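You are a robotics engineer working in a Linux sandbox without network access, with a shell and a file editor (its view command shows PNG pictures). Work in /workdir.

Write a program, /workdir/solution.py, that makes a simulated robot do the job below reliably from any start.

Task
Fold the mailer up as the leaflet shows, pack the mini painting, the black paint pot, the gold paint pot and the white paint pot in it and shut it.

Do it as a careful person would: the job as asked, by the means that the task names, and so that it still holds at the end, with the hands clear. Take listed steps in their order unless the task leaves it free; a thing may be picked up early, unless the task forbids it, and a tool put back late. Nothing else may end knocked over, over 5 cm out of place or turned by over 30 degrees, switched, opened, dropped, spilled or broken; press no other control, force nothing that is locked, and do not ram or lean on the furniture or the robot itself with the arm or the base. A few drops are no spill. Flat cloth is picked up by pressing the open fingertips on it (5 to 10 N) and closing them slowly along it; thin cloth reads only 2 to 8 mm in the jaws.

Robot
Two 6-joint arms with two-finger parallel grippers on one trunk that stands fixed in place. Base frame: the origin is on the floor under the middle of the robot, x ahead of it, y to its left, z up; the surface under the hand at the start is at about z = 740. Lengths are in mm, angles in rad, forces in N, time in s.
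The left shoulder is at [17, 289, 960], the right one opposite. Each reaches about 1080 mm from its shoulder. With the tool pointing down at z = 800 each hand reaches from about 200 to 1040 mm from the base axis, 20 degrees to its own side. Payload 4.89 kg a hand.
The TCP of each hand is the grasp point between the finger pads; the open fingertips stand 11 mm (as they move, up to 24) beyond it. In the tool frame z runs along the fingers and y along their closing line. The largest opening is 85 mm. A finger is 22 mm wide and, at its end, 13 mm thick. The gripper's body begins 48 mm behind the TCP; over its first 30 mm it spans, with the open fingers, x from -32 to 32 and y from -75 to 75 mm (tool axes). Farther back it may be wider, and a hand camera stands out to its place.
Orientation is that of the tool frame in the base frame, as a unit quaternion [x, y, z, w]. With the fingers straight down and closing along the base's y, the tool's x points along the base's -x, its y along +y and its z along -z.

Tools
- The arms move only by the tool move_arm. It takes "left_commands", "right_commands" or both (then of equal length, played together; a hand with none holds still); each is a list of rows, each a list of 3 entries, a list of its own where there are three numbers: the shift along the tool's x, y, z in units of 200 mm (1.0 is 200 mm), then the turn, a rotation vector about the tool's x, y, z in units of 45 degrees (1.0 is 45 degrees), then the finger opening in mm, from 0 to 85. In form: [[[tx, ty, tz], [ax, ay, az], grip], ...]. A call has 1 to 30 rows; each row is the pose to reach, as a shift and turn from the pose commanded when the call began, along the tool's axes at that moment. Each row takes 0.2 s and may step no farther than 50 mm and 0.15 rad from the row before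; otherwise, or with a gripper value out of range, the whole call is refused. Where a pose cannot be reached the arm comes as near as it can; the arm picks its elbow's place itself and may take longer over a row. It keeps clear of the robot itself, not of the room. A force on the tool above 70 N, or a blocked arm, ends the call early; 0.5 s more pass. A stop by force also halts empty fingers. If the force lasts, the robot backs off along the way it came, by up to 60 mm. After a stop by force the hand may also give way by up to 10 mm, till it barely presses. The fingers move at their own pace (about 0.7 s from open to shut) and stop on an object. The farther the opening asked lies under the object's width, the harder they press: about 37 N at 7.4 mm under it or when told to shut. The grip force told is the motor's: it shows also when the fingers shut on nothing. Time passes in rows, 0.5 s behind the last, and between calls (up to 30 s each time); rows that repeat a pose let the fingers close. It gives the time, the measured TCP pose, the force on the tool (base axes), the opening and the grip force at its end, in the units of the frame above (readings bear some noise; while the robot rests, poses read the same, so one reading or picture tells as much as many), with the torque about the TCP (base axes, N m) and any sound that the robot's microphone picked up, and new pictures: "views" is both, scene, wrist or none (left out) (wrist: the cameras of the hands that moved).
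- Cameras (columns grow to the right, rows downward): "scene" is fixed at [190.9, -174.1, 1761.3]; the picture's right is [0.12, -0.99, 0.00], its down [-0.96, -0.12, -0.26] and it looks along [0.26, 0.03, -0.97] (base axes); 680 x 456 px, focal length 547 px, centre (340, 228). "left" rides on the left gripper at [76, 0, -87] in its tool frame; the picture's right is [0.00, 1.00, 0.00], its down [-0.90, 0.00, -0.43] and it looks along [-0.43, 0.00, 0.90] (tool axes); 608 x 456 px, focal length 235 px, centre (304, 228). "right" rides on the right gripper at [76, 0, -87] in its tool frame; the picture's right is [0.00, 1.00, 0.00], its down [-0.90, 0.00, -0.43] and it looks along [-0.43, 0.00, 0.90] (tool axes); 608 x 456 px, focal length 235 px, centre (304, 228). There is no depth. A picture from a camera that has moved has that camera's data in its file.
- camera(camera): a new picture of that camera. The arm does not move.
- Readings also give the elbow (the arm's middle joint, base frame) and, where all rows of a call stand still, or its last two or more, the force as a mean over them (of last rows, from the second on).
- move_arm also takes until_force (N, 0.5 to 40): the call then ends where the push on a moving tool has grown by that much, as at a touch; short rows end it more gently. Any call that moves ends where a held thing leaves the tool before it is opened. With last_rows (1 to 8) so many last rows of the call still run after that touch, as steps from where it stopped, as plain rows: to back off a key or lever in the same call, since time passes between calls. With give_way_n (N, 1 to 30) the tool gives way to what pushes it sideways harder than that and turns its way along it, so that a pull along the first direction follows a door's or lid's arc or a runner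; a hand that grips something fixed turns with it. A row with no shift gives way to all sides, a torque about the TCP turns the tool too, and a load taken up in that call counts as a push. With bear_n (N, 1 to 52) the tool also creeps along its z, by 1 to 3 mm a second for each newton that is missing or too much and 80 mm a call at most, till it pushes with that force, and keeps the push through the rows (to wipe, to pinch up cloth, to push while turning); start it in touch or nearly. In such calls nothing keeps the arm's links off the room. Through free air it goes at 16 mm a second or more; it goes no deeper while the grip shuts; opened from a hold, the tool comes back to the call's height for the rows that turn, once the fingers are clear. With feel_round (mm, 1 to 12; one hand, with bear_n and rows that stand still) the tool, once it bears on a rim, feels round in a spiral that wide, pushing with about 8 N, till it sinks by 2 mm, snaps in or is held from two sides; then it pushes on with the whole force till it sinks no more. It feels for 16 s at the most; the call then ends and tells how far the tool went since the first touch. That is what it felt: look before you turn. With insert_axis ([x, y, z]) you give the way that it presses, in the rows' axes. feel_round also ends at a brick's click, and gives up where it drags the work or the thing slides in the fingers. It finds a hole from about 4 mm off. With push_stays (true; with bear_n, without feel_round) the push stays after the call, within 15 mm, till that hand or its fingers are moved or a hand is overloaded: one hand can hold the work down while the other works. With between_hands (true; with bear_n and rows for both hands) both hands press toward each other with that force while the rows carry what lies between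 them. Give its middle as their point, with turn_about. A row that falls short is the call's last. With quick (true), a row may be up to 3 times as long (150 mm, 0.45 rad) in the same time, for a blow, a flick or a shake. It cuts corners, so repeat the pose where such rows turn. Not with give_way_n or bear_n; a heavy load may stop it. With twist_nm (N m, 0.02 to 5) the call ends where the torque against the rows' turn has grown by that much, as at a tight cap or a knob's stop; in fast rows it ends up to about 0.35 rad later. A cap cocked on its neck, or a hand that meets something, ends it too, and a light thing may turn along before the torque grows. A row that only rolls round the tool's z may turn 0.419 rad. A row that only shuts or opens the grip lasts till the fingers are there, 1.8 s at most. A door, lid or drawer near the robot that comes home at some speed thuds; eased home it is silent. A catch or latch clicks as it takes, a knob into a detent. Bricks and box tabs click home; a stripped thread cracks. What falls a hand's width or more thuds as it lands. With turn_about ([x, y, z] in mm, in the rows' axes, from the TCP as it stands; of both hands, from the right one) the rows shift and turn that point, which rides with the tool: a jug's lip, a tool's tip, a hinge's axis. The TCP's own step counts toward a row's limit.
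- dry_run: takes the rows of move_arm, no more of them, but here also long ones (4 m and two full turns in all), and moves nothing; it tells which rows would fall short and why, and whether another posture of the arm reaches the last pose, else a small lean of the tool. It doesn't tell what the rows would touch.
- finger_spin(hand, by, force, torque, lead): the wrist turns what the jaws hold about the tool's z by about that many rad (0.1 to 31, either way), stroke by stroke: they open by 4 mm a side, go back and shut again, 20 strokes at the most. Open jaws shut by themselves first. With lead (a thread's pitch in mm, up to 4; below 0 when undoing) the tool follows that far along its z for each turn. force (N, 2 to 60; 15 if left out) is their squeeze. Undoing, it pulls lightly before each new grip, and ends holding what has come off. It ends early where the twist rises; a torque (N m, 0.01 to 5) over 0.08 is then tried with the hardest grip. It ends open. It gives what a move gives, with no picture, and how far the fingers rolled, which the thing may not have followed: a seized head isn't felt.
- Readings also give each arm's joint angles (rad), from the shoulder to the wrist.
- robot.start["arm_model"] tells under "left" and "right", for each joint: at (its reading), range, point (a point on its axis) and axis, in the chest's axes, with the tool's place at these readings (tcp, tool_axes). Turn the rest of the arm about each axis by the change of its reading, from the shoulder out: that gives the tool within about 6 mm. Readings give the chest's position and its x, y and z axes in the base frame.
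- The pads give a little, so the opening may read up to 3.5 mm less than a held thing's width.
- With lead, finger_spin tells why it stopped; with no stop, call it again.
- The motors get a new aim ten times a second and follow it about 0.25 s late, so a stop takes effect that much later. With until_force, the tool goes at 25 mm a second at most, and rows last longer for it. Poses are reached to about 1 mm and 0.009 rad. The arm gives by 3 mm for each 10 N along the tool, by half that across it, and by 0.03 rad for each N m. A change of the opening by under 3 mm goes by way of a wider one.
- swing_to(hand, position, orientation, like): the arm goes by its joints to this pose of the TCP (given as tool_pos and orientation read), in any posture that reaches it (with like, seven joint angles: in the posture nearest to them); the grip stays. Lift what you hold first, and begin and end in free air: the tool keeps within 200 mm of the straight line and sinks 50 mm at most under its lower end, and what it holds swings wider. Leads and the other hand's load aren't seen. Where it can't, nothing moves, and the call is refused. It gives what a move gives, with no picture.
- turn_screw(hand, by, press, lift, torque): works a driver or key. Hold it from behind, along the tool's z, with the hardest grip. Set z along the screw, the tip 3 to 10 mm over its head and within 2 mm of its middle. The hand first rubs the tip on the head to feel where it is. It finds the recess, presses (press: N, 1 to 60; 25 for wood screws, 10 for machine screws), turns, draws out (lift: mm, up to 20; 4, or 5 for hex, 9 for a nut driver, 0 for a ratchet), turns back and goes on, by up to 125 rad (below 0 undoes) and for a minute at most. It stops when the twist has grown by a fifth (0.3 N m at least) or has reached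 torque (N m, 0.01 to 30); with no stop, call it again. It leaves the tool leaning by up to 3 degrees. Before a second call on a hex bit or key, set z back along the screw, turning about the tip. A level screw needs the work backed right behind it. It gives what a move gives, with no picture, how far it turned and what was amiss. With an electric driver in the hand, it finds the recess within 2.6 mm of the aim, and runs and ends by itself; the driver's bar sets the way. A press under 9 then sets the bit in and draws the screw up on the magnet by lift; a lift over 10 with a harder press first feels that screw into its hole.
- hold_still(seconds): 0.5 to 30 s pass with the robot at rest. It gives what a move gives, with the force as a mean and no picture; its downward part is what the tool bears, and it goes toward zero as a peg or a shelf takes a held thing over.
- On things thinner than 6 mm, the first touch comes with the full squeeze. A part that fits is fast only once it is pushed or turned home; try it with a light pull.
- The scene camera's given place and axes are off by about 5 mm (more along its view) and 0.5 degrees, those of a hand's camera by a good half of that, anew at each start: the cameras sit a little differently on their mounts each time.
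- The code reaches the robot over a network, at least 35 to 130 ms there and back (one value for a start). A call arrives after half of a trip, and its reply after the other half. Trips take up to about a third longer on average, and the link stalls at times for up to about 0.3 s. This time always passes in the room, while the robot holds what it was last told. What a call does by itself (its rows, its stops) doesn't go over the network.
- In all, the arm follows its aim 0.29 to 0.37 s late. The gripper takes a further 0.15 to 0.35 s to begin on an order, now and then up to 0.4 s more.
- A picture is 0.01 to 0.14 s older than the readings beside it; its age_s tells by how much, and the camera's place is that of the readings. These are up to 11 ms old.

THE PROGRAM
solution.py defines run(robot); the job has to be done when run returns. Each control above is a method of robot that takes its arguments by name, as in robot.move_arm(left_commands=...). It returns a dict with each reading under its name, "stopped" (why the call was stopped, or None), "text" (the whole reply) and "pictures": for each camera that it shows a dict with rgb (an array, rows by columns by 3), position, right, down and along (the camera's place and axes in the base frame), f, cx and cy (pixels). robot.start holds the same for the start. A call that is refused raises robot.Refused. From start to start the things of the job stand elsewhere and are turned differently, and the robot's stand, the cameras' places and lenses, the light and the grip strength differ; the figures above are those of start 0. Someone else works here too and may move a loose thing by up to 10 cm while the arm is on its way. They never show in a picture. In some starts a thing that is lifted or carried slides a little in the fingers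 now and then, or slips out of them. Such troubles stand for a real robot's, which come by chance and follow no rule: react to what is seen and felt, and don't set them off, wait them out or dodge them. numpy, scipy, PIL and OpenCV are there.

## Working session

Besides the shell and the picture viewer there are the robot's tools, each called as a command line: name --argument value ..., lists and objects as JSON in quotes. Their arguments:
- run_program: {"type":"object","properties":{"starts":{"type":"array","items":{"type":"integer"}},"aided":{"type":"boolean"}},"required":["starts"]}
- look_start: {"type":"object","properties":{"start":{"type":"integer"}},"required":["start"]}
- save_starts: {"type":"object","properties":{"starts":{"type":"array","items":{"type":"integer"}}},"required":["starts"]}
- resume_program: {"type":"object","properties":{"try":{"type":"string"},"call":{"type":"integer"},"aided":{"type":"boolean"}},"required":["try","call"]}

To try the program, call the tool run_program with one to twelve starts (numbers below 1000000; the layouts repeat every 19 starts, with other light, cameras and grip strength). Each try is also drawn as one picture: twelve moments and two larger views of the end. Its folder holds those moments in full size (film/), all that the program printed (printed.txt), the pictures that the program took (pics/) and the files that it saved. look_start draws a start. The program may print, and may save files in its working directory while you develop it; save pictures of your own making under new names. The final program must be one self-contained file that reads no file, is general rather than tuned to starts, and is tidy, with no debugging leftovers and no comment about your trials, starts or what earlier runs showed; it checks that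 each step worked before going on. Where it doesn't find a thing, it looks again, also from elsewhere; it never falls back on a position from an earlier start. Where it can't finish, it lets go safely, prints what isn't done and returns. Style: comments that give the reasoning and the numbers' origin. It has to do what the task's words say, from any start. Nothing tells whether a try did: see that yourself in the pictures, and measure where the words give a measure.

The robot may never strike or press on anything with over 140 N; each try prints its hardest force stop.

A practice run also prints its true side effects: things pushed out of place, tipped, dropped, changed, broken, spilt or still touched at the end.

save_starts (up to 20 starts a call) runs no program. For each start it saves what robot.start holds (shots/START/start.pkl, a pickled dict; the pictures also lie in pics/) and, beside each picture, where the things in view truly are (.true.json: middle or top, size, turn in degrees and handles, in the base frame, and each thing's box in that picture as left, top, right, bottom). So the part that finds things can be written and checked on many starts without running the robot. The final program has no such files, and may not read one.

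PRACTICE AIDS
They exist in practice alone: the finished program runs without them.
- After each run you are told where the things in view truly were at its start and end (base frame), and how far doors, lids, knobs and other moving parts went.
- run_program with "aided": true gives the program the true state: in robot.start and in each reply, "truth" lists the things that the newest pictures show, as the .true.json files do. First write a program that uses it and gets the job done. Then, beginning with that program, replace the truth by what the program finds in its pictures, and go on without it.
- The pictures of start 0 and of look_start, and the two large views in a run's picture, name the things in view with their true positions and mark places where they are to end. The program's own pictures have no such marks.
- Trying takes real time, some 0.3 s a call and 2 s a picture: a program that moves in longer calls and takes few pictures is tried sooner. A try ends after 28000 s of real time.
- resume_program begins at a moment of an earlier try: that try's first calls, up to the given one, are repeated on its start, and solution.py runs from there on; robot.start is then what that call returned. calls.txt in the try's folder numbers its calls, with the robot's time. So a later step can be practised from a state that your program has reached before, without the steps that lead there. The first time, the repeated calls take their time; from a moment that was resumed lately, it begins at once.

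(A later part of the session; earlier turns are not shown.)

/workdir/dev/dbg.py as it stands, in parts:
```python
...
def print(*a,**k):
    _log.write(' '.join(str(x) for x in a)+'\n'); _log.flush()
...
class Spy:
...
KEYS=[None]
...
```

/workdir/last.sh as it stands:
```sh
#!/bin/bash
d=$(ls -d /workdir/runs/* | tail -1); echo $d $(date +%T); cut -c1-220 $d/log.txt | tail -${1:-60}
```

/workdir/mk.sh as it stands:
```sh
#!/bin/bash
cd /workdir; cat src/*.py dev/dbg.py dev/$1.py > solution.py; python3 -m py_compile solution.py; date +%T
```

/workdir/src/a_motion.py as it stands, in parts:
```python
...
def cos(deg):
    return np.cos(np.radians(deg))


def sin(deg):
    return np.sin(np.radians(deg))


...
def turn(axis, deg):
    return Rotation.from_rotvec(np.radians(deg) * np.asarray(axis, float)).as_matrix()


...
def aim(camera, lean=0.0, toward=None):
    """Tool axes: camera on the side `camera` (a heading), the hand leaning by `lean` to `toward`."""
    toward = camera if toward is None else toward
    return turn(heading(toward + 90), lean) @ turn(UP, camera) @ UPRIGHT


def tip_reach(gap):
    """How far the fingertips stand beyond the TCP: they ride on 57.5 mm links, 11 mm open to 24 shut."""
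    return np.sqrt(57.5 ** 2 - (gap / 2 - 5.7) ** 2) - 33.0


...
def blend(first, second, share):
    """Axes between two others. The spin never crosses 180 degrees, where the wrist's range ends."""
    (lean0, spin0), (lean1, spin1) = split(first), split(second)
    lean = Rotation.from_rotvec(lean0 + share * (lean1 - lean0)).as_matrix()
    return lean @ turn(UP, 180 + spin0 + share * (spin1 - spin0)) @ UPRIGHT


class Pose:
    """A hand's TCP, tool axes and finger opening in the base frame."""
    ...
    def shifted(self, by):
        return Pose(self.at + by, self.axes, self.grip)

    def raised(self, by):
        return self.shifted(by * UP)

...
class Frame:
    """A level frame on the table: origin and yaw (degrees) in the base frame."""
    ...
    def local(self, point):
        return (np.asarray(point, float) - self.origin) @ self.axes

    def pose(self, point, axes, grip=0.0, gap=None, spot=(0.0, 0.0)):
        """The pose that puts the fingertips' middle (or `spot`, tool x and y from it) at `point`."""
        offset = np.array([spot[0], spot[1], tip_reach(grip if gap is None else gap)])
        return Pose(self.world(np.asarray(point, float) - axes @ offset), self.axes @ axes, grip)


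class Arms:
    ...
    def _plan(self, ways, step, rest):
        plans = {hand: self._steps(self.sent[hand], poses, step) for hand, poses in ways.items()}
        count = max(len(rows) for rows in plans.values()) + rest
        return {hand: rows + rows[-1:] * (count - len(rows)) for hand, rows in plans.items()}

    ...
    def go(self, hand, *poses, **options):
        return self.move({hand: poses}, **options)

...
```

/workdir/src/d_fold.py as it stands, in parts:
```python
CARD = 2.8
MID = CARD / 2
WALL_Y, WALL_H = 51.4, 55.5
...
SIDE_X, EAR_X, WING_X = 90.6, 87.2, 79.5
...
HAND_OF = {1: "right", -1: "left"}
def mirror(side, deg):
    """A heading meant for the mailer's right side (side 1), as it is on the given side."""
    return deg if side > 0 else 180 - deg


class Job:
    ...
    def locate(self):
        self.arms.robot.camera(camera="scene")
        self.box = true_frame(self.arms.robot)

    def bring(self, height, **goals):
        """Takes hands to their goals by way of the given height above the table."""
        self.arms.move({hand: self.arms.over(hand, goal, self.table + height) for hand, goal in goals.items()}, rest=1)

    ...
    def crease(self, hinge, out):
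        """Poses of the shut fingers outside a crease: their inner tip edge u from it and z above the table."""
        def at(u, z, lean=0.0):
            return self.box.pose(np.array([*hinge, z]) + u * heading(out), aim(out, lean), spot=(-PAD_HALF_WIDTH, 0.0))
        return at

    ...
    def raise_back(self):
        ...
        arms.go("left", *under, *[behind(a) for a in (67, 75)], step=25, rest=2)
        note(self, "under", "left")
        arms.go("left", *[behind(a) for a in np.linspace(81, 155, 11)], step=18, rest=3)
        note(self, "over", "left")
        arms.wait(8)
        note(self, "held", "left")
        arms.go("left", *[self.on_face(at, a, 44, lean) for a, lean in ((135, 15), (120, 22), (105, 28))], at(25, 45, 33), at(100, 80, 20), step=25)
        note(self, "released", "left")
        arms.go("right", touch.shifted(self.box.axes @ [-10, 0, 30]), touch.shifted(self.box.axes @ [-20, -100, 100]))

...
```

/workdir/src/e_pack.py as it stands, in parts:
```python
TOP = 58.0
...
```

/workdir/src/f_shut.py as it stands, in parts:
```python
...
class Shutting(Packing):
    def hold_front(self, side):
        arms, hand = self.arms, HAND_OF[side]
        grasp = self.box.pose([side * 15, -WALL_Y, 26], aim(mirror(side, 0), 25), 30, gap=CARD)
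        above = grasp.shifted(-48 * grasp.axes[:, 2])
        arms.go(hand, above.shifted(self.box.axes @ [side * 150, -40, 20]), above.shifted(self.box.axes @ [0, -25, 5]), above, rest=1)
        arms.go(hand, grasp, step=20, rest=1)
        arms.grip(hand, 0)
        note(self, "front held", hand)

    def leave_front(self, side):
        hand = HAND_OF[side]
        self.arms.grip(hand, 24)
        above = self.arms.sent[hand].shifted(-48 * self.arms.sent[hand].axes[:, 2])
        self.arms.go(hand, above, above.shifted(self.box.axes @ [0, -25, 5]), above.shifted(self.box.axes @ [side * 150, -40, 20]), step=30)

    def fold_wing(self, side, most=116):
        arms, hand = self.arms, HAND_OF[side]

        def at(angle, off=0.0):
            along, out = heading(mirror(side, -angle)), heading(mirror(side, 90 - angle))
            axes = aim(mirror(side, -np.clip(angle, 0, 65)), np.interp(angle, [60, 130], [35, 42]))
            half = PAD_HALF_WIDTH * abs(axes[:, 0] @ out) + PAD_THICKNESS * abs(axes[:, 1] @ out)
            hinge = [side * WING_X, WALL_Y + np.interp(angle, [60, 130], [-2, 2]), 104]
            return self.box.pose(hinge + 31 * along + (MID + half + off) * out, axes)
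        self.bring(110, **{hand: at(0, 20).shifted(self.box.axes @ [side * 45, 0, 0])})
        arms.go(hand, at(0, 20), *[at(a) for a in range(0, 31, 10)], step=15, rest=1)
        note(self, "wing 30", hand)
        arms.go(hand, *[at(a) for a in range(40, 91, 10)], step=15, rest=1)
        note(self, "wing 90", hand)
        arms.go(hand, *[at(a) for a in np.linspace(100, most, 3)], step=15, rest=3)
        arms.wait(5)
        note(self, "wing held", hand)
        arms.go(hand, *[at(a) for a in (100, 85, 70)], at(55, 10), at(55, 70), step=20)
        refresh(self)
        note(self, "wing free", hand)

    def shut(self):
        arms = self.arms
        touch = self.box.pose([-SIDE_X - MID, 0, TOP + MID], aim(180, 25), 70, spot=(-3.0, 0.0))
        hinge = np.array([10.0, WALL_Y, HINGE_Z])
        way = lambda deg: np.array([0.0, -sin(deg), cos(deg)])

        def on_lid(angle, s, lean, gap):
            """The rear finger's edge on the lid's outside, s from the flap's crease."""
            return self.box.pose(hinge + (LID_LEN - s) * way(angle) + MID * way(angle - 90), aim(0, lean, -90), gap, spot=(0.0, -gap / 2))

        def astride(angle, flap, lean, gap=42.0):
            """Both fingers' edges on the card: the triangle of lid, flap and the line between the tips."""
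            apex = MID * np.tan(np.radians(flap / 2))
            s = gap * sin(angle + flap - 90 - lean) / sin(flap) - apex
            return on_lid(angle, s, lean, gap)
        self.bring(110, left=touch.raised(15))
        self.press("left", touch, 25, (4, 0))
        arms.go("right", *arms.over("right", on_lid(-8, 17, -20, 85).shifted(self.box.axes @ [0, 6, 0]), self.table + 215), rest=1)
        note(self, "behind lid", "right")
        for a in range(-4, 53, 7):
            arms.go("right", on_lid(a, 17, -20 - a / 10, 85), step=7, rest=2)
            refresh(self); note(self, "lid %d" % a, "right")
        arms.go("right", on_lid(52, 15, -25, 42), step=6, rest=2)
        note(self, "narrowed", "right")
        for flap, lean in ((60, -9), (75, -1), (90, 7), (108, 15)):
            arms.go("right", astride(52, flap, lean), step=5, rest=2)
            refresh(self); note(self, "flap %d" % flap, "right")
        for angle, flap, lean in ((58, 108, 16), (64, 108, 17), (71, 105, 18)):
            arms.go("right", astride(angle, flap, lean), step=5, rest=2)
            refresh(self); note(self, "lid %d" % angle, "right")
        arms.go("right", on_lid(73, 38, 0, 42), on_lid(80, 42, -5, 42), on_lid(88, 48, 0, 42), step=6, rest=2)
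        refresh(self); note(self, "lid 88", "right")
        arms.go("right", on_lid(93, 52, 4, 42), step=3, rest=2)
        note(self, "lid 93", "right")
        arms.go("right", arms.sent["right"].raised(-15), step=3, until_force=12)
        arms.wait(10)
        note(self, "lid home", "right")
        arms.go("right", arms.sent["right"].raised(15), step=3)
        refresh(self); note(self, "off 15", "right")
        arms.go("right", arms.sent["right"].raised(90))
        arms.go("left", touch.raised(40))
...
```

```bash
cd /workdir; cat > dev/chk.py <<'E'
"""offline clearance check: exec after src/*.py"""
import glob, sys
from scipy.spatial import ConvexHull
for f in sorted(glob.glob('/workdir/src/*.py')): exec(open(f).read())
np.set_printoptions(precision=1, suppress=True, linewidth=200)
def prism(xr,poly): return ConvexHull([(x,y,z) for x in xr for y,z in poly]).equations
_h={}
def hand_parts(g):
    g=round(g)
    if g not in _h:
        r=tip_reach(g); h=g/2; P={}
        for s,n in ((1,'+'),(-1,'-')):
            P['fin'+n]=prism((-11,11),[(s*y,z) for y,z in [(h,r),(h+8,r),(h+31,r-45),(h+31,r-57),(h,r-50)]])
            P['link'+n]=prism((-19.5,19.5),[(s*y,z) for y,z in [(h+2,r-38),(h+20,r-40),(h+31,r-50),(62+13*g/85,-62),(45,-85),(10,-85),(10,-60)]])
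        P['palm']=prism((-32,32),[(-20,-48),(20,-48),(20,-70),(-20,-70)])
        P['base']=prism((-37.5,37.5),[(-42,-64),(42,-64),(42,-290),(-42,-290)])
        P['block']=prism((-55,-31),[(-20,-82),(20,-82),(20,-124),(-20,-124)])
        P['cam']=prism((37,100),[(-16,-82),(16,-82),(16,-120),(-16,-120)])
        _h[g]=P
    return _h[g]
def fill(poly,d=3.0):
    poly=np.array(poly,float); pts=[]
    for a,b in zip(poly,np.roll(poly,-1,0)):
        n=int(np.linalg.norm(b-a)/1.5)+1; pts+=[a+(b-a)*k/n for k in range(n)]
    lo,hi=poly.min(0),poly.max(0)
    pts+=[(x,y) for x in np.arange(lo[0],hi[0],d) for y in np.arange(lo[1],hi[1],d) if cv2.pointPolygonTest(poly.astype(np.float32),(float(x),float(y)),False)>0]
    return np.c_[np.array(pts),np.full(len(pts),1.4)]
def R_(x0,x1,y0,y1): return [(x0,y0),(x1,y0),(x1,y1),(x0,y1)]
PAN={'floor':(None,None,None,R_(-90.6,90.6,-51.4,51.4)),
 'F':('floor',(0,-51.4),(-1,0),R_(-87,87,-107,-51.4)),'B':('floor',(0,51.4),(1,0),R_(-87,87,51.4,106.5)),
 'Lid':('B',(0,106.5),(1,0),R_(-79.5,79.5,106.5,206)),'T':('Lid',(0,206),(1,0),[(-76,206),(76,206),(74,240),(60,254),(-60,254),(-74,240)])}
for s,n in ((1,'r'),(-1,'l')):
    M=lambda p:[(s*x,y) for x,y in p]; ax=(0,-s)
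    PAN[n+'fe']=('F',(s*87.2,0),ax,M(R_(87.2,134.6,-105,-54)));PAN[n+'be']=('B',(s*87.2,0),ax,M(R_(87.2,134.6,54,105)))
    PAN[n+'o']=('floor',(s*90.6,0),ax,M(R_(90.6,145.8,-51,51)));PAN[n+'t']=(n+'o',(s*145.8,0),ax,M(R_(145.8,152.6,-50,50)));PAN[n+'i']=(n+'t',(s*152.6,0),ax,M(R_(152.6,205.2,-49,49)))
    PAN[n+'w']=('Lid',(s*79.5,0),ax,M([(79.5,107),(90,109),(100,114),(110,127),(119,148),(122,182),(79.5,196)]))
PTS={k:fill(v[3]) for k,v in PAN.items()}
def cloud(k,A):
    p=PTS[k]
    while PAN[k][0]:
        par,h,ax,_=PAN[k]; c=np.array([*h,1.4]); p=c+(p-c)@turn([*ax,0],A.get(k,0)).T; k=par
    return p
def dist(pose,pts):
    q=(pts-pose.at)@pose.axes; out={}
    for n,E in hand_parts(pose.grip).items():
        d=(q@E[:,:3].T+E[:,3]).max(1); i=d.argmin(); out[n]=(d[i]-1.4,pts[i])
    return out
class Fake(Arms):
    def __init__(s,box,A,sent):
        s.box=box; s.A=A; s.sent=sent; s.heard=''; s.active=[]; s.peak={}; s.extra={}; s.quiet=set(); s.limit=4; s.reply={}; s.tag=''; s.robot=None
    def gap(s,h): return s.sent[h].grip
    def measured(s,h): return s.sent[h]
    def force(s,h): return np.zeros(3)
    def wait(s,t): pass
    def loc(s,p): return Pose(s.box().local(p.at),s.box().axes.T@p.axes,max(p.grip,0))
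    def move(s,ways,step=45,rest=0,**o):
        plans=s._plan(ways,step,0); worst={}; n=len(next(iter(plans.values())))
        for i in range(n):
            m=max(2,int(max(np.linalg.norm(plans[h][i].at-s.sent[h].at) for h in plans)/4))
            for k in range(1,m+1):
                now=dict(s.sent)
                for h in plans:
                    a,b=s.sent[h],plans[h][i]; now[h]=Pose(a.at+(b.at-a.at)*k/m,blend(a.axes,b.axes,k/m),a.grip+(b.grip-a.grip)*k/m)
                now={h:s.loc(p) for h,p in now.items()}
                clear=lambda pn:min(d[0] for h in now for d in dist(now[h],cloud(pn,s.A)).values())
                for pn in s.active:
                    a0=s.A.get(pn,0); rest_=max(0,0.585*(s.peak.get(pn,0)-13)+7) if s.peak.get(pn,0)>13 else a0
                    while clear(pn)<0 and s.A.get(pn,0)<a0+20: s.A[pn]=s.A.get(pn,0)+1
                    while s.A.get(pn,0)>rest_ and clear(pn)>0.8: s.A[pn]-=1
                    s.peak[pn]=max(s.peak.get(pn,0),s.A.get(pn,0))
                C={pn:cloud(pn,s.A) for pn in PAN if pn not in s.quiet}; C.update(s.extra)
                for h in plans:
                    for pn,pts in C.items():
                        if np.linalg.norm(pts-now[h].at,axis=1).min()>200: continue
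                        for part,(d,p) in dist(now[h],pts).items():
                            if d<s.limit and d<worst.get((h[0],pn,part),(9e9,))[0]: worst[h[0],pn,part]=(d,p,i)
            for h in plans: s.sent[h]=plans[h][i]
        f=sys._getframe(1)
        while f.f_code.co_name in ('go','bring','grip'): f=f.f_back
        act=' '.join(f"{k}={s.A.get(k,0):.0f}" for k in s.active)
        if worst or act: print(f"{f.f_code.co_name}:{f.f_lineno} {act} ",'; '.join(f"{h}.{part}~{pn} {d:.0f} r{i} {p.round().astype(int)}" for (h,pn,part),(d,p,i) in worst.items()))
def note(*a,**k): pass
def refresh(*a): pass
def fake(cls,A,left,right):
    job=cls.__new__(cls); job.table=740.; job.box=Frame([500,310,740],-90)
    job.arms=Fake(lambda:job.box,A,{'left':job.box.pose(*left),'right':job.box.pose(*right)})
    job.press=lambda hand,touch,*a,**k: job.arms.go(hand,touch); job.locate=lambda *a,**k:None
    return job
TRAY=dict(F=90,B=88,Lid=4,T=49,**{s+k:90 for s in 'lr' for k in ('fe','be','o','t','i')})
E
python3 - <<'E'
s=open('/workdir/src/f_shut.py').read()
i=s.index('    def fold_wing'); j=s.index('    def shut')
s=s[:i]+'''    def fold_wing(self, side, most=150):
        arms, hand, axes = self.arms, HAND_OF[side], aim(mirror(side, 0), 50)

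        def at(x, y, gap=46.0):
            """The front finger's inner edge at x, y from the wing's crease."""
            return self.box.pose([side * (WING_X + x), WALL_Y + y, 112], axes, gap, spot=(0.0, side * gap / 2))
        arms.go(hand, at(110, -40), at(110, 40), at(36, 40), rest=1)
        arms.go(hand, at(36, 18), at(38, 5), at(38, -8), step=10, rest=1)
        note(self, "wing a", hand)
        arms.go(hand, at(34, -20), at(22, -27), at(10, -29), step=10, rest=1)
        note(self, "wing b", hand)
        arms.go(hand, at(-3, -33), at(-13, -31), step=8, rest=1)
        note(self, "wing c", hand)
        arms.go(hand, at(-22, -24, 34), at(-28, -17, 22), step=6, rest=3)
        arms.wait(5)
        refresh(self); note(self, "wing held", hand)
        arms.go(hand, at(-15, -31), at(0, -36), at(110, -40), step=25)
        refresh(self)
        note(self, "wing free", hand)

'''+s[j:]
s=s.replace("[-SIDE_X - MID, 0, TOP + MID], aim(180, 25), 70,","[-SIDE_X - MID, -12, TOP + MID], aim(180, 25), 50,")
s=s.replace("self.bring(110, left=touch.raised(15))",'arms.go("left", touch.shifted(self.box.axes @ [-60, 0, 20]), touch.raised(15), rest=1)')
s=s.replace("self.table + 215","self.table + 205")
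open('/workdir/src/f_shut.py','w').write(s)
E
cat > /tmp/c.py <<'E'
exec(open('/workdir/dev/chk.py').read())
job=fake(Shutting,dict(TRAY),([-200,-40,110],aim(180,25)),([200,-40,110],aim(0,25))); a=job.arms
job.hold_front(-1); a.active=['rw']; job.fold_wing(1); a.active=[]; job.leave_front(-1)
job.hold_front(1); a.active=['lw']; job.fold_wing(-1); a.active=[]; job.leave_front(1); print(a.peak,a.A)
a.active=['Lid']; a.peak['Lid']=0
job.shut()
E
time python3 /tmp/c.py 2>&1 | cut -c1-260 | head -50
```

```text
hold_front:12   l.fin+~F -1 r0 [-21 -51  24]; l.link+~F 0 r0 [-35 -51  57]; l.fin-~F -1 r0 [-41 -51  57]; l.link-~F 0 r0 [-35 -51  57]
fold_wing:27 rw=0  
fold_wing:28 rw=31  r.fin+~rw 0 r3 [122  48 132]
fold_wing:30 rw=87  r.fin+~rw 0 r2 [100  18 122]
fold_wing:32 rw=125  r.fin+~rw 0 r3 [ 59  22 119]
fold_wing:34 rw=157  r.fin+~rw 0 r0 [ 53  27 119]; r.fin-~Lid 3 r2 [58 52 98]; r.fin-~rw 4 r2 [ 80  51 115]
fold_wing:37 rw=91  r.fin+~rw 0 r0 [ 58  22 122]
hold_front:10   r.link-~rw -1 r8 [ 79   8 130]
hold_front:11   r.link-~rw -7 r0 [ 79   8 130]
hold_front:12   r.fin+~F -1 r0 [ 15 -51  51]; r.link+~F 0 r0 [ 35 -51  57]; r.fin-~F -1 r0 [ 33 -51  39]; r.link-~F 0 r0 [ 35 -51  57]
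fold_wing:27 lw=0  
fold_wing:28 lw=31  l.fin-~lw 0 r3 [-122   48  132]
fold_wing:30 lw=87  l.fin-~lw 0 r4 [-91  16 122]
fold_wing:32 lw=125  l.fin-~lw 0 r2 [-66  20 119]
fold_wing:34 lw=156  l.fin-~lw 0 r2 [-43  35 119]; l.fin+~Lid 3 r2 [-58  52  98]; l.fin+~lw 4 r2 [-80  51 115]
fold_wing:37 lw=90  l.fin-~lw 0 r0 [-57  22 122]
leave_front:19   r.link-~rw -6 r1 [ 79   9 127]
{'rw': 157, 'lw': 156} {'F': 90, 'B': 88, 'Lid': 4, 'T': 49, 'lfe': 90, 'lbe': 90, 'lo': 90, 'lt': 90, 'li': 90, 'rfe': 90, 'rbe': 90, 'ro': 90, 'rt': 90, 'ri': 90, 'rw': 91, 'lw': 90}
shut:56 Lid=4  l.fin+~lw 3 r5 [-80  22  76]
<lambda>:87 Lid=4  l.fin+~lw 3 r0 [-80  25  72]; l.fin+~lbe 3 r0 [-87   9  57]; l.fin+~lo 2 r0 [-91  11  57]; l.fin-~lo 2 r0 [-91 -47  57]; l.fin+~lt 2 r0 [-91  22  57]; l.fin-~lt 2 r0 [-91 -35  57]
shut:58 Lid=4  
shut:61 Lid=4  
shut:61 Lid=6  r.fin-~Lid 0 r1 [ 19  47 140]
shut:61 Lid=13  r.fin-~Lid -0 r1 [ 17  40 139]
shut:61 Lid=20  r.fin-~Lid -0 r1 [ 14  30 137]
shut:61 Lid=27  r.fin-~Lid -0 r1 [ 10  18 133]
shut:61 Lid=35  r.fin-~Lid 0 r0 [ 10  15 131]
shut:61 Lid=41  r.fin-~Lid -0 r1 [ -1   0 122]
shut:61 Lid=48  r.fin-~Lid -0 r1 [ -2  -5 117]
shut:61 Lid=55  r.fin-~Lid -1 r0 [ -2 -10 112]
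shut:63 Lid=55  r.fin-~Lid -1 r0 [ 20 -32 108]; r.fin-~T -1 r0 [ 18 -32 108]
shut:66 Lid=55  r.fin-~Lid 0 r2 [ -2  -9 103]; r.fin+~T -2 r2 [  2 -50 111]
shut:66 Lid=55  r.fin-~Lid 0 r1 [ -2  -7 102]; r.fin+~T -6 r1 [  5 -53 111]
shut:66 Lid=55  r.fin-~Lid 0 r1 [ -2  -4 100]; r.fin+~T -8 r1 [  8 -55 110]
shut:66 Lid=55  r.fin-~Lid 0 r1 [-2  1 96]; r.fin+~T -11 r1 [ 11 -55 110]
shut:69 Lid=61  r.fin-~Lid -0 r0 [19 -1 93]; r.fin+~T -11 r1 [ 11 -57 101]
shut:69 Lid=68  r.fin-~Lid 0 r0 [-2 -1 88]; r.fin+~T -10 r0 [  8 -58  97]
shut:69 Lid=74  r.fin-~Lid 0 r1 [-2 -7 76]; r.fin+~T -9 r0 [  8 -57  86]
shut:71 Lid=91  r.fin-~Lid -0 r1 [-2 -7 75]; r.fin+~T -7 r1 [  5 -55  78]; r.fin+~Lid -1 r5 [ 20 -46  65]; r.fin+~F 1 r6 [ -2 -51  57]
shut:73 Lid=95  r.fin+~F 1 r2 [ 19 -51  57]; r.fin+~Lid -1 r2 [ 22 -46  51]; r.fin-~Lid 0 r2 [-2  5 54]; r.fin+~T -1 r2 [ -1 -46  51]
shut:75 Lid=115  r.fin+~F -7 r4 [  5 -51  57]; r.fin+~Lid 1 r0 [ -1 -36  49]; r.fin-~Lid 0 r2 [-2 13 46]; r.fin+~T 1 r0 [ -3 -46  48]
shut:78 Lid=95  r.fin+~F -6 r0 [  5 -51  57]; r.fin-~Lid 0 r2 [-2 12 47]; r.fin+~Lid -1 r4 [ 22 -46  51]; r.fin+~T -1 r4 [ -1 -46  51]
shut:80 Lid=66  r.fin+~F 3 r0 [  2 -51  57]; r.fin+~Lid -1 r0 [ 22 -46  63]; r.fin-~Lid 2 r0 [-4  2 56]; r.fin+~T -1 r0 [ -1 -46  63]
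shut:81 Lid=66  l.fin+~lw 3 r0 [-80  12  77]; l.fin+~Lid 3 r0 [-80  20  73]; l.fin-~Lid 3 r0 [-80 -36 100]
real	0m28.647s
user	0m25.907s
sys	0m1.060s
```

```bash
cd /workdir; python3 - <<'E'
s=open('/workdir/src/f_shut.py').read()
s=s.replace("self.box.pose([side * 15, -WALL_Y, 26], aim(mirror(side, 0), 25), 30, gap=CARD)","self.box.pose([-side * 10, -WALL_Y, 24], aim(mirror(side, 0), 15), 30, gap=CARD)")
s=s.replace("[side * 150, -40, 20]","[side * 190, -45, 20]")
s=s.replace("on_lid(80, 42, -5, 42), on_lid(88, 48, 0, 42)","on_lid(80, 46, -5, 42), on_lid(88, 56, 0, 42)").replace("on_lid(93, 52, 4, 42)","on_lid(91, 60, 2, 42)")
open('/workdir/src/f_shut.py','w').write(s)
E
sed -i '/a.active=\[.Lid.\]/,$d' /tmp/c.py; python3 /tmp/c.py 2>&1 | cut -c1-200 | grep -v "~.w 0"; ./mk.sh m5
```

```text
hold_front:12   l.fin+~F -1 r0 [  9 -51  24]; l.link+~F 0 r0 [ -7 -51  57]; l.fin-~F -1 r0 [-10 -51  57]; l.link-~F 0 r0 [ -7 -51  57]
fold_wing:27 rw=0  
hold_front:12   r.fin+~F -1 r0 [-12 -51  54]; r.link+~F 0 r0 [  7 -51  57]; r.fin-~F -1 r0 [  6 -51  42]; r.link-~F 0 r0 [  7 -51  57]
fold_wing:27 lw=0  
{'rw': 157, 'lw': 156} {'F': 90, 'B': 88, 'Lid': 4, 'T': 49, 'lfe': 90, 'lbe': 90, 'lo': 90, 'lt': 90, 'li': 90, 'rfe': 90, 'rbe': 90, 'ro': 90, 'rt': 90, 'ri': 90, 'rw': 91, 'lw': 90}
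12:26:10
```

resume_program --try "032_start32" --call 143 --aided true

```text
start 32: the program ran to its end; ended at 377 s after 52 calls; force stops 0; side effects: mailer left side is still touched; mailer left roll is still touched; picture: runs/036_start32/film.png
truly, at the start (base frame, mm): mailer middle [538.0, 237.0, 741.0], turned -95.0 degrees; mini painting middle [524.0, -117.0, 754.0], turned 170.0 degrees; mailer inside top [542.0, 236.0, 743.0], turned -95.0 degrees; black paint pot middle [631.0, -82.0, 758.0], turned 158.0 degrees; gold paint pot middle [612.0, -158.0, 758.0], turned 167.0 degrees; white paint pot middle [593.0, -233.0, 758.0], turned 176.0 degrees; mailer front wall middle [460.0, 244.0, 741.0], turned to 0.0 degrees (shut 90.0, open 0.0); mailer back wall middle [617.0, 230.0, 741.0], turned to -0.0 degrees (shut 90.0, open 0.0); mailer right front ear middle [451.0, 134.0, 741.0], turned to -0.0 degrees (shut 90.0, open 0.0); mailer left front ear middle [470.0, 353.0, 741.0], turned to -0.0 degrees (shut 90.0, open 0.0); mailer right outer wall middle [528.0, 119.0, 741.0], turned to -0.0 degrees (shut 90.0, open 0.0); mailer left outer wall middle [548.0, 355.0, 741.0], turned to -0.0 degrees (shut 90.0, open 0.0); mailer right wall top middle [525.0, 88.0, 741.0], turned to -0.0 degrees (shut 90.0, open 0.0); mailer left wall top middle [551.0, 386.0, 741.0], turned to -0.0 degrees (shut 90.0, open 0.0); mailer right back ear middle [606.0, 121.0, 741.0], turned to 0.0 degrees (shut 90.0, open 0.0); mailer left back ear middle [625.0, 339.0, 741.0], turned to 0.0 degrees (shut 90.0, open 0.0)
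truly, at the end (base frame, mm): mailer middle [505.0, 307.0, 742.0], turned -91.0 degrees; mailer inside top [509.0, 306.0, 743.0], turned -91.0 degrees; black paint pot middle [631.0, -82.0, 758.0], turned 158.0 degrees; gold paint pot middle [612.0, -158.0, 758.0], turned 167.0 degrees; white paint pot middle [593.0, -233.0, 758.0], turned 176.0 degrees; mailer left wall top middle [506.0, 394.0, 797.0], turned to 86.6 degrees (shut 90.0, open 0.0); mailer left outer wall middle [506.0, 397.0, 769.0], turned to 90.1 degrees (shut 90.0, open 0.0); mailer left inner wall middle [506.0, 390.0, 770.0], turned to 92.6 degrees (shut 90.0, open 0.0); mailer tuck flap middle [539.0, 307.0, 915.0], turned to 38.2 degrees (shut 90.0, open 0.0); mailer left lid wing middle [537.0, 386.0, 847.0], turned to 90.1 degrees (shut 90.0, open 0.0); mailer lid middle [556.0, 307.0, 847.0], turned to 1.3 degrees (shut 90.0, open 0.0); mailer front wall middle [454.0, 307.0, 769.0], turned to 89.7 degrees (shut 90.0, open 0.0); mailer right lid wing middle [535.0, 227.0, 847.0], turned to 88.7 degrees (shut 90.0, open 0.0); mailer back wall middle [557.0, 306.0, 770.0], turned to 89.9 degrees (shut 90.0, open 0.0); mailer right wall top middle [504.0, 219.0, 798.0], turned to 85.7 degrees (shut 90.0, open 0.0); mailer right inner wall middle [504.0, 223.0, 771.0], turned to 93.5 degrees (shut 90.0, open 0.0)
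truly, parts that move: mailer front wall turns from 90 (shut) to 0 (open) degrees: 0 at the start, 0 to 91.4 on the way, 89.7 at the end; mailer back wall turns from 90 (shut) to 0 (open) degrees: -0 at the start, -0 to 91.4 on the way, 89.9 at the end; mailer right front ear turns from 90 (shut) to 0 (open) degrees: -0 at the start, -0 to 89.5 on the way, 89.4 at the end; mailer left front ear turns from 90 (shut) to 0 (open) degrees: -0 at the start, -0 to 90 on the way, 90 at the end; mailer right outer wall turns from 90 (shut) to 0 (open) degrees: -0 at the start, -0 to 89.9 on the way, 89.5 at the end; mailer left outer wall turns from 90 (shut) to 0 (open) degrees: -0 at the start, -0 to 90.2 on the way, 90.1 at the end; mailer right wall top turns from 90 (shut) to 0 (open) degrees: -0 at the start, -0 to 85.8 on the way, 85.7 at the end; mailer left wall top turns from 90 (shut) to 0 (open) degrees: -0 at the start, -0 to 86.7 on the way, 86.6 at the end
```

```bash
cd /workdir; ./last.sh 80
```

```text
/workdir/runs/036_start32 12:30:00
305s #6 seated: lo=89 lt=87 li=93 ro=90 rt=86 ri=94 @[506 306 741]-90.0 t0 | r tip[86.9  5.7 59. ] err[ 1.1 -0.3  7.5] F[ 1.  -0.7  9.5] g0.2
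305s #6 seated: lo=89 lt=87 li=93 ro=90 rt=86 ri=94 @[506 306 741]-90.0 t0 | l tip[-86.6   5.5  58.5] err[-0.5 -0.4  7. ] F[ 0.5 -3.6 19. ] g0.0
315s #12 front held: F=90 B=86 @[505 307 742]-90.0 t0 | l tip[  9.3 -51.9  23.1] err[-0.7 -0.6 -0.9] F[0.  0.1 0.8] g2.9
320s #14 wing a: F=90 B=91 rw=11 @[504 306 742]-91.0 t0 | r tip[119.6  66.7 114.5] err[2.1 0.3 2.6] F[ 0.3  3.1 -1.2] g45.5
322s #15 wing b: F=91 B=91 rw=80 @[505 307 743]-90.0 t1 | r tip[ 91.3  45.3 114.2] err[ 1.8 -0.2  2.3] F[ 2.5  0.8 -0.9] g45.5
324s #16 wing c: F=91 Lid=3 T=40 rw=128 @[504 307 742]-90.0 t1 | r tip[ 68.5  43.  113.7] err[ 2.  -0.4  1.7] F[ 2.4 -0.1  0.5] g46.1
331s #21 wing held: F=90 Lid=-0 T=40 rw=151 @[504 307 742]-90.0 t0 | r tip[ 53.6  45.1 114.4] err[ 2.1 -0.4  2.4] F[ 0.9 -0.7  0. ] g22.0
334s #25 wing free: F=90 B=89 @[505 307 742]-90.0 t0 | r tip[190.6  33.4 113.6] err[ 1.1 -1.2  1.6] F[ 0.5  0.1 -0.9] g46.1
344s #31 front held: F=90 B=89 @[505 306 742]-91.0 t0 | r tip[ -9.4 -51.5  26.7] err[ 0.7 -0.2  2.7] F[ 0. -0.  0.] g2.8
349s #33 wing a: F=90 B=91 lw=12 @[505 307 742]-90.0 t1 | l tip[-117.5   66.3  111.2] err[ 0.1 -0.1 -0.7] F[-0.4  2.2 -0.6] g46.1
352s #34 wing b: F=91 B=91 lw=82 @[506 306 744]-91.0 t2 | l tip[-90.5  44.8 111.5] err[-1.  -0.5 -0.5] F[-2.3 -0.1 -0.9] g46.1
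353s #35 wing c: F=91 Lid=3 T=38 lw=129 @[505 306 743]-91.0 t1 | l tip[-67.4  43.  111.6] err[-0.9 -0.3 -0.4] F[-3.   0.6  0.8] g46.1
361s #40 wing held: F=90 Lid=-0 T=38 lw=153 @[505 306 742]-91.0 t0 | l tip[-52.   44.8 111.3] err[-0.4 -0.7 -0.7] F[-1.  -0.6 -0.1] g22.1
363s #44 wing free: F=90 B=90 @[505 307 742]-91.0 t0 | l tip[-189.5   33.9  111.9] err[ 0.1 -0.5 -0. ] F[ 0.3 -0.2 -0.6] g46.0
369s #48 WINGS DONE: lw=90 rw=89 @[505 307 741]-91.0 t0
373s #50 press: F=90 B=90 Lid=1 T=38 lw=90 @[505 307 742]-91.0 t0 | l tip[-95.8 -12.6  54.7] err[-1.2 -0.6  3.7] F[-0.  -1.8 12.8] g50.7
374s #51 press: F=90 B=90 Lid=1 T=38 lw=90 @[505 307 742]-91.0 t0 | l tip[-94.4 -12.3  54.4] err[-1.1  0.3  6.9] F[-0.8 -2.  22.6] g51.3
TROUBLE right hand out of reach, approached as far as the arm can: row 7 (row 7: joint 3 at its end (1 is at the shoulder); short by 14.0 mm and 0.035 rad)
```

```bash
cd /workdir; python3 - <<'E'
s=open('/workdir/src/f_shut.py').read()
i=s.index('    def shut'); h,t=s[:i],s[i:]
t=t.replace('"left"','"X"').replace('"right"','"left"').replace('"X"','"right"')
t=t.replace("[-SIDE_X - MID, -12, TOP + MID], aim(180, 25)","[SIDE_X + MID, -12, TOP + MID], aim(0, 25)").replace("[-60, 0, 20]","[60, 0, 20]").replace("25, (4, 0)","25, (-4, 0)")
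t=t.replace("np.array([10.0, WALL_Y","np.array([-10.0, WALL_Y").replace("aim(0, lean, -90), gap, spot=(0.0, -gap / 2)","aim(180, lean, -90), gap, spot=(0.0, gap / 2)")
open('/workdir/src/f_shut.py','w').write(h+t)
E
cat > dev/m6.py <<'E'
def run(robot):
    spy=Spy(robot); job=Shutting(spy); arms=job.arms
    job.locate()
    try:
        KEYS[0]='F B Lid T lw rw'
        job.shut()
        arms.move({'left':[job.box.pose([-250,-40,150],aim(180,0),85)],'right':[job.box.pose([250,-40,150],aim(0,0),85)]},rest=2); refresh(job); note(job,'after')
    except Trouble as e: print('TROUBLE',e)
    except robot.Refused as e: print('REFUSED',e)
E
./mk.sh m6; sed -n 189,193p runs/036_start32/calls.txt
```

```text
12:30:21
189 367.5 s move_arm
190 369.4 s move_arm
191 369.4 s camera
192 371.2 s move_arm
193 372.9 s move_arm
```

resume_program --try "036_start32" --call 191 --aided true

```text
start 32: the program ran to its end; ended at 452 s after 95 calls; force stops 0; side effects: none; picture: runs/037_start32/film.png
truly, at the start (base frame, mm): mailer middle [538.0, 237.0, 741.0], turned -95.0 degrees; mini painting middle [524.0, -117.0, 754.0], turned 170.0 degrees; mailer inside top [542.0, 236.0, 743.0], turned -95.0 degrees; black paint pot middle [631.0, -82.0, 758.0], turned 158.0 degrees; gold paint pot middle [612.0, -158.0, 758.0], turned 167.0 degrees; white paint pot middle [593.0, -233.0, 758.0], turned 176.0 degrees; mailer front wall middle [460.0, 244.0, 741.0], turned to 0.0 degrees (shut 90.0, open 0.0); mailer back wall middle [617.0, 230.0, 741.0], turned to -0.0 degrees (shut 90.0, open 0.0); mailer right front ear middle [451.0, 134.0, 741.0], turned to -0.0 degrees (shut 90.0, open 0.0); mailer left front ear middle [470.0, 353.0, 741.0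], turned to -0.0 degrees (shut 90.0, open 0.0); mailer right outer wall middle [528.0, 119.0, 741.0], turned to -0.0 degrees (shut 90.0, open 0.0); mailer left outer wall middle [548.0, 355.0, 741.0], turned to -0.0 degrees (shut 90.0, open 0.0); mailer right wall top middle [525.0, 88.0, 741.0], turned to -0.0 degrees (shut 90.0, open 0.0); mailer left wall top middle [551.0, 386.0, 741.0], turned to -0.0 degrees (shut 90.0, open 0.0); mailer right back ear middle [606.0, 121.0, 741.0], turned to 0.0 degrees (shut 90.0, open 0.0); mailer left back ear middle [625.0, 339.0, 741.0], turned to 0.0 degrees (shut 90.0, open 0.0)
truly, at the end (base frame, mm): mailer middle [523.0, 309.0, 741.0], turned -93.0 degrees; mini painting middle [524.0, -117.0, 754.0], turned 170.0 degrees; black paint pot middle [631.0, -82.0, 758.0], turned 158.0 degrees; mailer left wall top middle [528.0, 397.0, 797.0], turned to 86.4 degrees (shut 90.0, open 0.0); mailer left lid wing middle [528.0, 389.0, 811.0], turned to 89.8 degrees (shut 90.0, open 0.0); mailer left front ear middle [495.0, 399.0, 770.0], turned to 89.4 degrees (shut 90.0, open 0.0); mailer right lid wing middle [520.0, 230.0, 811.0], turned to 89.4 degrees (shut 90.0, open 0.0); mailer right wall top middle [518.0, 222.0, 797.0], turned to 85.9 degrees (shut 90.0, open 0.0); mailer left outer wall middle [528.0, 400.0, 769.0], turned to 89.4 degrees (shut 90.0, open 0.0); mailer left inner wall middle [527.0, 393.0, 770.0], turned to 92.9 degrees (shut 90.0, open 0.0); mailer right front ear middle [486.0, 224.0, 770.0], turned to 89.6 degrees (shut 90.0, open 0.0); mailer right outer wall middle [518.0, 219.0, 769.0], turned to 89.5 degrees (shut 90.0, open 0.0); mailer right inner wall middle [518.0, 226.0, 770.0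], turned to 93.4 degrees (shut 90.0, open 0.0); mailer tuck flap middle [474.0, 312.0, 863.0], turned to 19.3 degrees (shut 90.0, open 0.0); mailer lid middle [536.0, 309.0, 826.0], turned to 55.4 degrees (shut 90.0, open 0.0); mailer front wall middle [468.0, 312.0, 769.0], turned to 83.3 degrees (shut 90.0, open 0.0)
truly, parts that move: mailer front wall turns from 90 (shut) to 0 (open) degrees: 0 at the start, 0 to 91.4 on the way, 83.3 at the end; mailer back wall turns from 90 (shut) to 0 (open) degrees: -0 at the start, -0 to 91.4 on the way, 87.7 at the end; mailer right front ear turns from 90 (shut) to 0 (open) degrees: -0 at the start, -0 to 89.6 on the way, 89.6 at the end; mailer left front ear turns from 90 (shut) to 0 (open) degrees: -0 at the start, -0 to 89.4 on the way, 89.4 at the end; mailer right outer wall turns from 90 (shut) to 0 (open) degrees: -0 at the start, -0 to 90.5 on the way, 89.5 at the end; mailer left outer wall turns from 90 (shut) to 0 (open) degrees: -0 at the start, -0 to 89.5 on the way, 89.4 at the end; mailer right wall top turns from 90 (shut) to 0 (open) degrees: -0 at the start, -0 to 85.9 on the way, 85.9 at the end; mailer left wall top turns from 90 (shut) to 0 (open) degrees: -0 at the start, -0 to 86.7 on the way, 86.4 at the end
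```

```bash
cd /workdir; ./last.sh 80
```

```text
/workdir/runs/037_start32 12:36:08
373s #3 press: F=90 B=90 Lid=1 lw=90 rw=90 @[505 306 741]-90.0 t0 | r tip[ 94.  -12.4  55. ] err[-0.6 -0.4  4. ] F[ 0.4 -2.2  6.4] g50.5
374s #4 press: F=90 B=90 Lid=1 lw=90 rw=90 @[505 307 741]-90.0 t0 | r tip[ 93.3 -12.4  54.8] err[-0.   0.3 12.6] F[ 3.5 -1.6 22.5] g51.3
377s #5 behind lid: F=90 B=90 Lid=1 T=38 lw=90 rw=90 @[505 307 741]-90.0 t0 | l tip[ -8.2  28.6 153.5] err[ 1.8 -1.7  1. ] F[ 0.5 -0.7 -0.1] g84.9
379s #9 lid -4: F=90 B=90 Lid=1 T=38 lw=90 rw=90 @[505 307 741]-90.0 t0 | l tip[ -9.   17.2 153.9] err[ 1.1 -1.3  1. ] F[-0.2 -0.1 -0.2] g84.9
380s #13 lid 3: F=90 B=90 Lid=4 T=38 lw=90 rw=90 @[505 307 741]-90.0 t0 | l tip[ -9.1   6.8 154.3] err[ 0.9 -1.8  0.6] F[-0.3  0.4 -0.1] g84.9
382s #17 lid 10: F=90 B=90 Lid=9 T=38 lw=90 rw=90 @[505 307 741]-90.0 t0 | l tip[ -8.9  -2.4 154.1] err[ 1.1 -1.2  0.9] F[0.2 1.1 0.7] g84.9
384s #21 lid 17: F=90 B=91 Lid=14 T=38 lw=90 rw=90 @[505 307 741]-90.0 t0 | l tip[ -8.8 -12.1 152.4] err[ 1.2 -1.3  1. ] F[-0.4  1.9 -0.4] g84.9
386s #25 lid 24: F=90 B=91 Lid=21 T=38 lw=90 rw=90 @[505 307 741]-90.0 t0 | l tip[ -9.2 -20.6 150.1] err[ 0.8 -0.4  1.5] F[1.1 2.2 0.9] g84.9
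387s #29 lid 31: F=90 B=91 Lid=28 T=38 lw=90 rw=90 @[505 307 741]-90.0 t0 | l tip[ -9.5 -29.4 146.3] err[ 0.5 -0.5  1.7] F[0.7 1.5 2.4] g84.9
389s #33 lid 38: F=90 B=91 Lid=35 T=38 lw=90 rw=90 @[505 307 741]-90.0 t0 | l tip[ -9.3 -38.1 140.4] err[ 0.7 -1.   0.9] F[0.1 1.3 2.1] g84.9
391s #37 lid 45: F=90 B=91 Lid=42 T=38 lw=90 rw=90 @[505 307 741]-90.0 t0 | l tip[ -9.4 -45.5 134.5] err[ 0.6 -0.9  1.1] F[-0.9  1.7  1.6] g84.9
392s #41 lid 52: F=90 B=91 Lid=49 T=38 lw=90 rw=90 @[505 307 741]-90.0 t0 | l tip[ -9.2 -52.6 127.1] err[ 0.8 -1.4  0.7] F[0.2 1.6 1.3] g84.9
394s #42 narrowed: F=90 B=91 Lid=49 T=38 lw=90 rw=90 @[505 308 741]-90.0 t0 | l tip[ -9.  -34.5 119.4] err[ 1.  -1.3  1. ] F[-0.3  0.7  2. ] g42.0
396s #46 flap 60: F=90 B=91 Lid=49 T=60 lw=90 rw=90 @[505 308 741]-90.0 t0 | l tip[ -9.1 -29.3 108.2] err[ 0.9 -1.5  1. ] F[ 0.2 -0.2  1.3] g42.0
398s #50 flap 75: F=90 B=91 Lid=51 T=68 lw=90 rw=90 @[505 308 741]-90.0 t0 | l tip[ -9.  -28.6 104.7] err[ 0.9 -1.7  1.3] F[-0.9 -1.2  2.2] g42.3
400s #54 flap 90: F=90 B=91 Lid=52 T=80 lw=90 rw=90 @[505 308 741]-90.0 t0 | l tip[ -9.  -26.7 101. ] err[ 1.  -1.9  2.1] F[-0.5 -2.6  2.6] g42.3
402s #58 flap 108: F=90 B=91 Lid=56 T=99 lw=90 rw=90 @[505 308 741]-90.0 t0 | l tip[ -9.3 -22.2  93.7] err[ 0.6 -2.6  1.3] F[-0.2 -4.2  3.5] g42.9
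403s #62 lid 58: F=90 B=91 Lid=60 T=100 lw=90 rw=90 @[506 308 741]-90.0 t0 | l tip[ -9.1 -24.5  86.5] err[ 0.9 -2.8  1.1] F[-1.7 -3.8  2.8] g42.4
405s #66 lid 64: F=90 B=91 Lid=61 T=99 lw=90 rw=90 @[506 308 741]-90.0 t0 | l tip[ -8.9 -26.3  81.6] err[ 1.1 -2.9  3. ] F[-0.9 -5.5  6.3] g42.8
407s #70 lid 71: F=90 B=91 Lid=61 T=98 lw=90 rw=90 @[506 308 741]-90.0 t0 | l tip[ -8.9 -27.   79.4] err[ 1.2 -1.4  7.8] F[-0.8 -2.8 18.4] g44.6
   STOP 71 stopped in row 5 (left hand): the held thing left the tool; the commanded pose is now the measured one
411s #75 lid 88: F=83 B=90 Lid=86 T=33 lw=90 rw=89 @[521 309 741]-93.0 t0 | l tip[-10.1 -13.5  62.1] err[-0.2 -0.4  2.6] F[-0.5 -2.4  9.5] g42.6
412s #76 lid 93: F=83 B=88 Lid=90 T=14 lw=90 rw=89 @[522 309 741]-93.0 t0 | l tip[-10.2  -9.6  60.6] err[-0.1 -0.3  3.9] F[ 1.  -4.8 11.9] g43.2
424s #78 lid home: F=83 B=88 Lid=91 T=8 lw=90 rw=89 @[523 309 741]-93.0 t0 | l tip[-10.1  -9.2  59.9] err[-0.2 -0.1  0.4] F[-0.2 -1.6  4. ] g42.4
426s #82 off 15: F=83 B=88 Lid=83 T=19 lw=90 rw=89 @[523 309 741]-93.0 t0 | l tip[-10.1  -9.3  73.3] err[-0.1 -0.3 -1.2] F[0.1 0.3 0.8] g41.9
429s #87 off: F=83 B=88 Lid=55 T=19 lw=90 rw=89 @[523 309 741]-93.0 t0 | l tip[-10.1  -9.5 163.3] err[-0.1 -0.5 -1.2] F[0.2 0.2 0.6] g42.4
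449s #91 later: F=83 B=88 Lid=55 T=19 lw=90 rw=89 @[523 309 741]-93.0 t0 | l tip[-10.   -9.5 163.3] err[-0.  -0.5 -1.2] F[0. 0. 0.] g42.4
452s #95 after: F=83 Lid=55 T=19 lw=90 rw=89 @[523 309 741]-93.0 t0
```

```bash
cd /workdir; python3 - <<'E'
s=open('/workdir/src/f_shut.py').read()
i=s.index('        def astride'); j=s.index('        arms.go("right", touch.shifted')
s=s[:i]+'''        def astride(angle, flap, s, gap=56.0):
            """The front finger's edge on the flap, s from its crease, and the rear finger's on the lid."""
            apex = MID * np.tan(np.radians(flap / 2))
            slant = np.degrees(np.arcsin((s + apex) * sin(flap) / gap))
            return on_lid(angle, gap * cos(slant) - (s + apex) * cos(flap) - apex, angle + slant - 90, gap)
'''+s[j:]
i=s.index('        for a in range(-4'); j=s.index('        arms.go("left", arms.sent["left"].raised(-15)')
s=s[:i]+'''        arms.go("left", *[on_lid(a, 17, -20 - a / 10, 85) for a in range(-4, 53, 7)], step=12, rest=1)
        arms.go("left", on_lid(52, 18, -24, 56), step=6, rest=2)
        note(self, "narrowed", "left")
        for flap in (40, 55, 70, 85, 100, 110, 118):
            arms.go("left", astride(52, flap, 38), step=6, rest=1)
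            note(self, "flap %d" % flap, "left")
        for angle, flap, s in ((58, 116, 37), (64, 113, 34), (71, 109, 27)):
            arms.go("left", astride(angle, flap, s), step=5, rest=1)
            note(self, "lid %d" % angle, "left")
        refresh(self)
        arms.go("left", on_lid(73, 56, -6, 56), on_lid(80, 66, -9, 56), on_lid(88, 74, -1, 56), step=6, rest=2)
        refresh(self); note(self, "lid 88", "left")
        arms.go("left", on_lid(91, 76, 3, 56), step=3, rest=2)
        note(self, "lid 91", "left")
'''+s[j:]
open('/workdir/src/f_shut.py','w').write(s)
E
./mk.sh m6
```

```text
12:37:06
```

resume_program --try "036_start32" --call 191 --aided true

```text
start 32: the program ran to its end; ended at 441 s after 46 calls; force stops 0; side effects: none; picture: runs/038_start32/film.png
truly, at the start (base frame, mm): mailer middle [538.0, 237.0, 741.0], turned -95.0 degrees; mini painting middle [524.0, -117.0, 754.0], turned 170.0 degrees; mailer inside top [542.0, 236.0, 743.0], turned -95.0 degrees; black paint pot middle [631.0, -82.0, 758.0], turned 158.0 degrees; gold paint pot middle [612.0, -158.0, 758.0], turned 167.0 degrees; white paint pot middle [593.0, -233.0, 758.0], turned 176.0 degrees; mailer front wall middle [460.0, 244.0, 741.0], turned to 0.0 degrees (shut 90.0, open 0.0); mailer back wall middle [617.0, 230.0, 741.0], turned to -0.0 degrees (shut 90.0, open 0.0); mailer right front ear middle [451.0, 134.0, 741.0], turned to -0.0 degrees (shut 90.0, open 0.0); mailer left front ear middle [470.0, 353.0, 741.0], turned to -0.0 degrees (shut 90.0, open 0.0); mailer right outer wall middle [528.0, 119.0, 741.0], turned to -0.0 degrees (shut 90.0, open 0.0); mailer left outer wall middle [548.0, 355.0, 741.0], turned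 to -0.0 degrees (shut 90.0, open 0.0); mailer right wall top middle [525.0, 88.0, 741.0], turned to -0.0 degrees (shut 90.0, open 0.0); mailer left wall top middle [551.0, 386.0, 741.0], turned to -0.0 degrees (shut 90.0, open 0.0); mailer right back ear middle [606.0, 121.0, 741.0], turned to 0.0 degrees (shut 90.0, open 0.0); mailer left back ear middle [625.0, 339.0, 741.0], turned to 0.0 degrees (shut 90.0, open 0.0)
truly, at the end (base frame, mm): mailer middle [522.0, 310.0, 741.0], turned -91.0 degrees; mini painting middle [524.0, -117.0, 754.0], turned 170.0 degrees; black paint pot middle [631.0, -82.0, 758.0], turned 158.0 degrees; mailer left wall top middle [524.0, 397.0, 797.0], turned to 86.6 degrees (shut 90.0, open 0.0); mailer right wall top middle [521.0, 222.0, 797.0], turned to 85.9 degrees (shut 90.0, open 0.0); mailer left lid wing middle [528.0, 389.0, 787.0], turned to 89.9 degrees (shut 90.0, open 0.0); mailer left outer wall middle [524.0, 401.0, 769.0], turned to 89.4 degrees (shut 90.0, open 0.0); mailer left inner wall middle [523.0, 393.0, 770.0], turned to 92.7 degrees (shut 90.0, open 0.0); mailer right lid wing middle [526.0, 230.0, 787.0], turned to 89.5 degrees (shut 90.0, open 0.0); mailer right outer wall middle [521.0, 219.0, 769.0], turned to 89.5 degrees (shut 90.0, open 0.0); mailer tuck flap middle [478.0, 310.0, 793.0], turned to 89.1 degrees (shut 90.0, open 0.0); mailer lid middle [532.0, 309.0, 806.0], turned to 85.3 degrees (shut 90.0, open 0.0); mailer front wall middle [469.0, 310.0, 769.0], turned to 87.1 degrees (shut 90.0, open 0.0); small goods board middle [563.0, -147.0, 743.0], turned 166.0 degrees; mailer back wall middle [577.0, 309.0, 769.0], turned to 83.0 degrees (shut 90.0, open 0.0); mailer leaflet middle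 [836.0, -124.0, 873.0], turned -86.0 degrees
truly, parts that move: mailer front wall turns from 90 (shut) to 0 (open) degrees: 0 at the start, 0 to 89.8 on the way, 87.1 at the end; mailer back wall turns from 90 (shut) to 0 (open) degrees: -0 at the start, -0 to 91.4 on the way, 83 at the end; mailer right front ear turns from 90 (shut) to 0 (open) degrees: -0 at the start, -0 to 91.1 on the way, 89.4 at the end; mailer left front ear turns from 90 (shut) to 0 (open) degrees: -0 at the start, -0 to 89.4 on the way, 89.4 at the end; mailer right outer wall turns from 90 (shut) to 0 (open) degrees: -0 at the start, -0 to 90.5 on the way, 89.5 at the end; mailer left outer wall turns from 90 (shut) to 0 (open) degrees: -0 at the start, -0 to 89.5 on the way, 89.4 at the end; mailer right wall top turns from 90 (shut) to 0 (open) degrees: -0 at the start, -0 to 85.9 on the way, 85.9 at the end; mailer left wall top turns from 90 (shut) to 0 (open) degrees: -0 at the start, -0 to 86.7 on the way, 86.6 at the end
```

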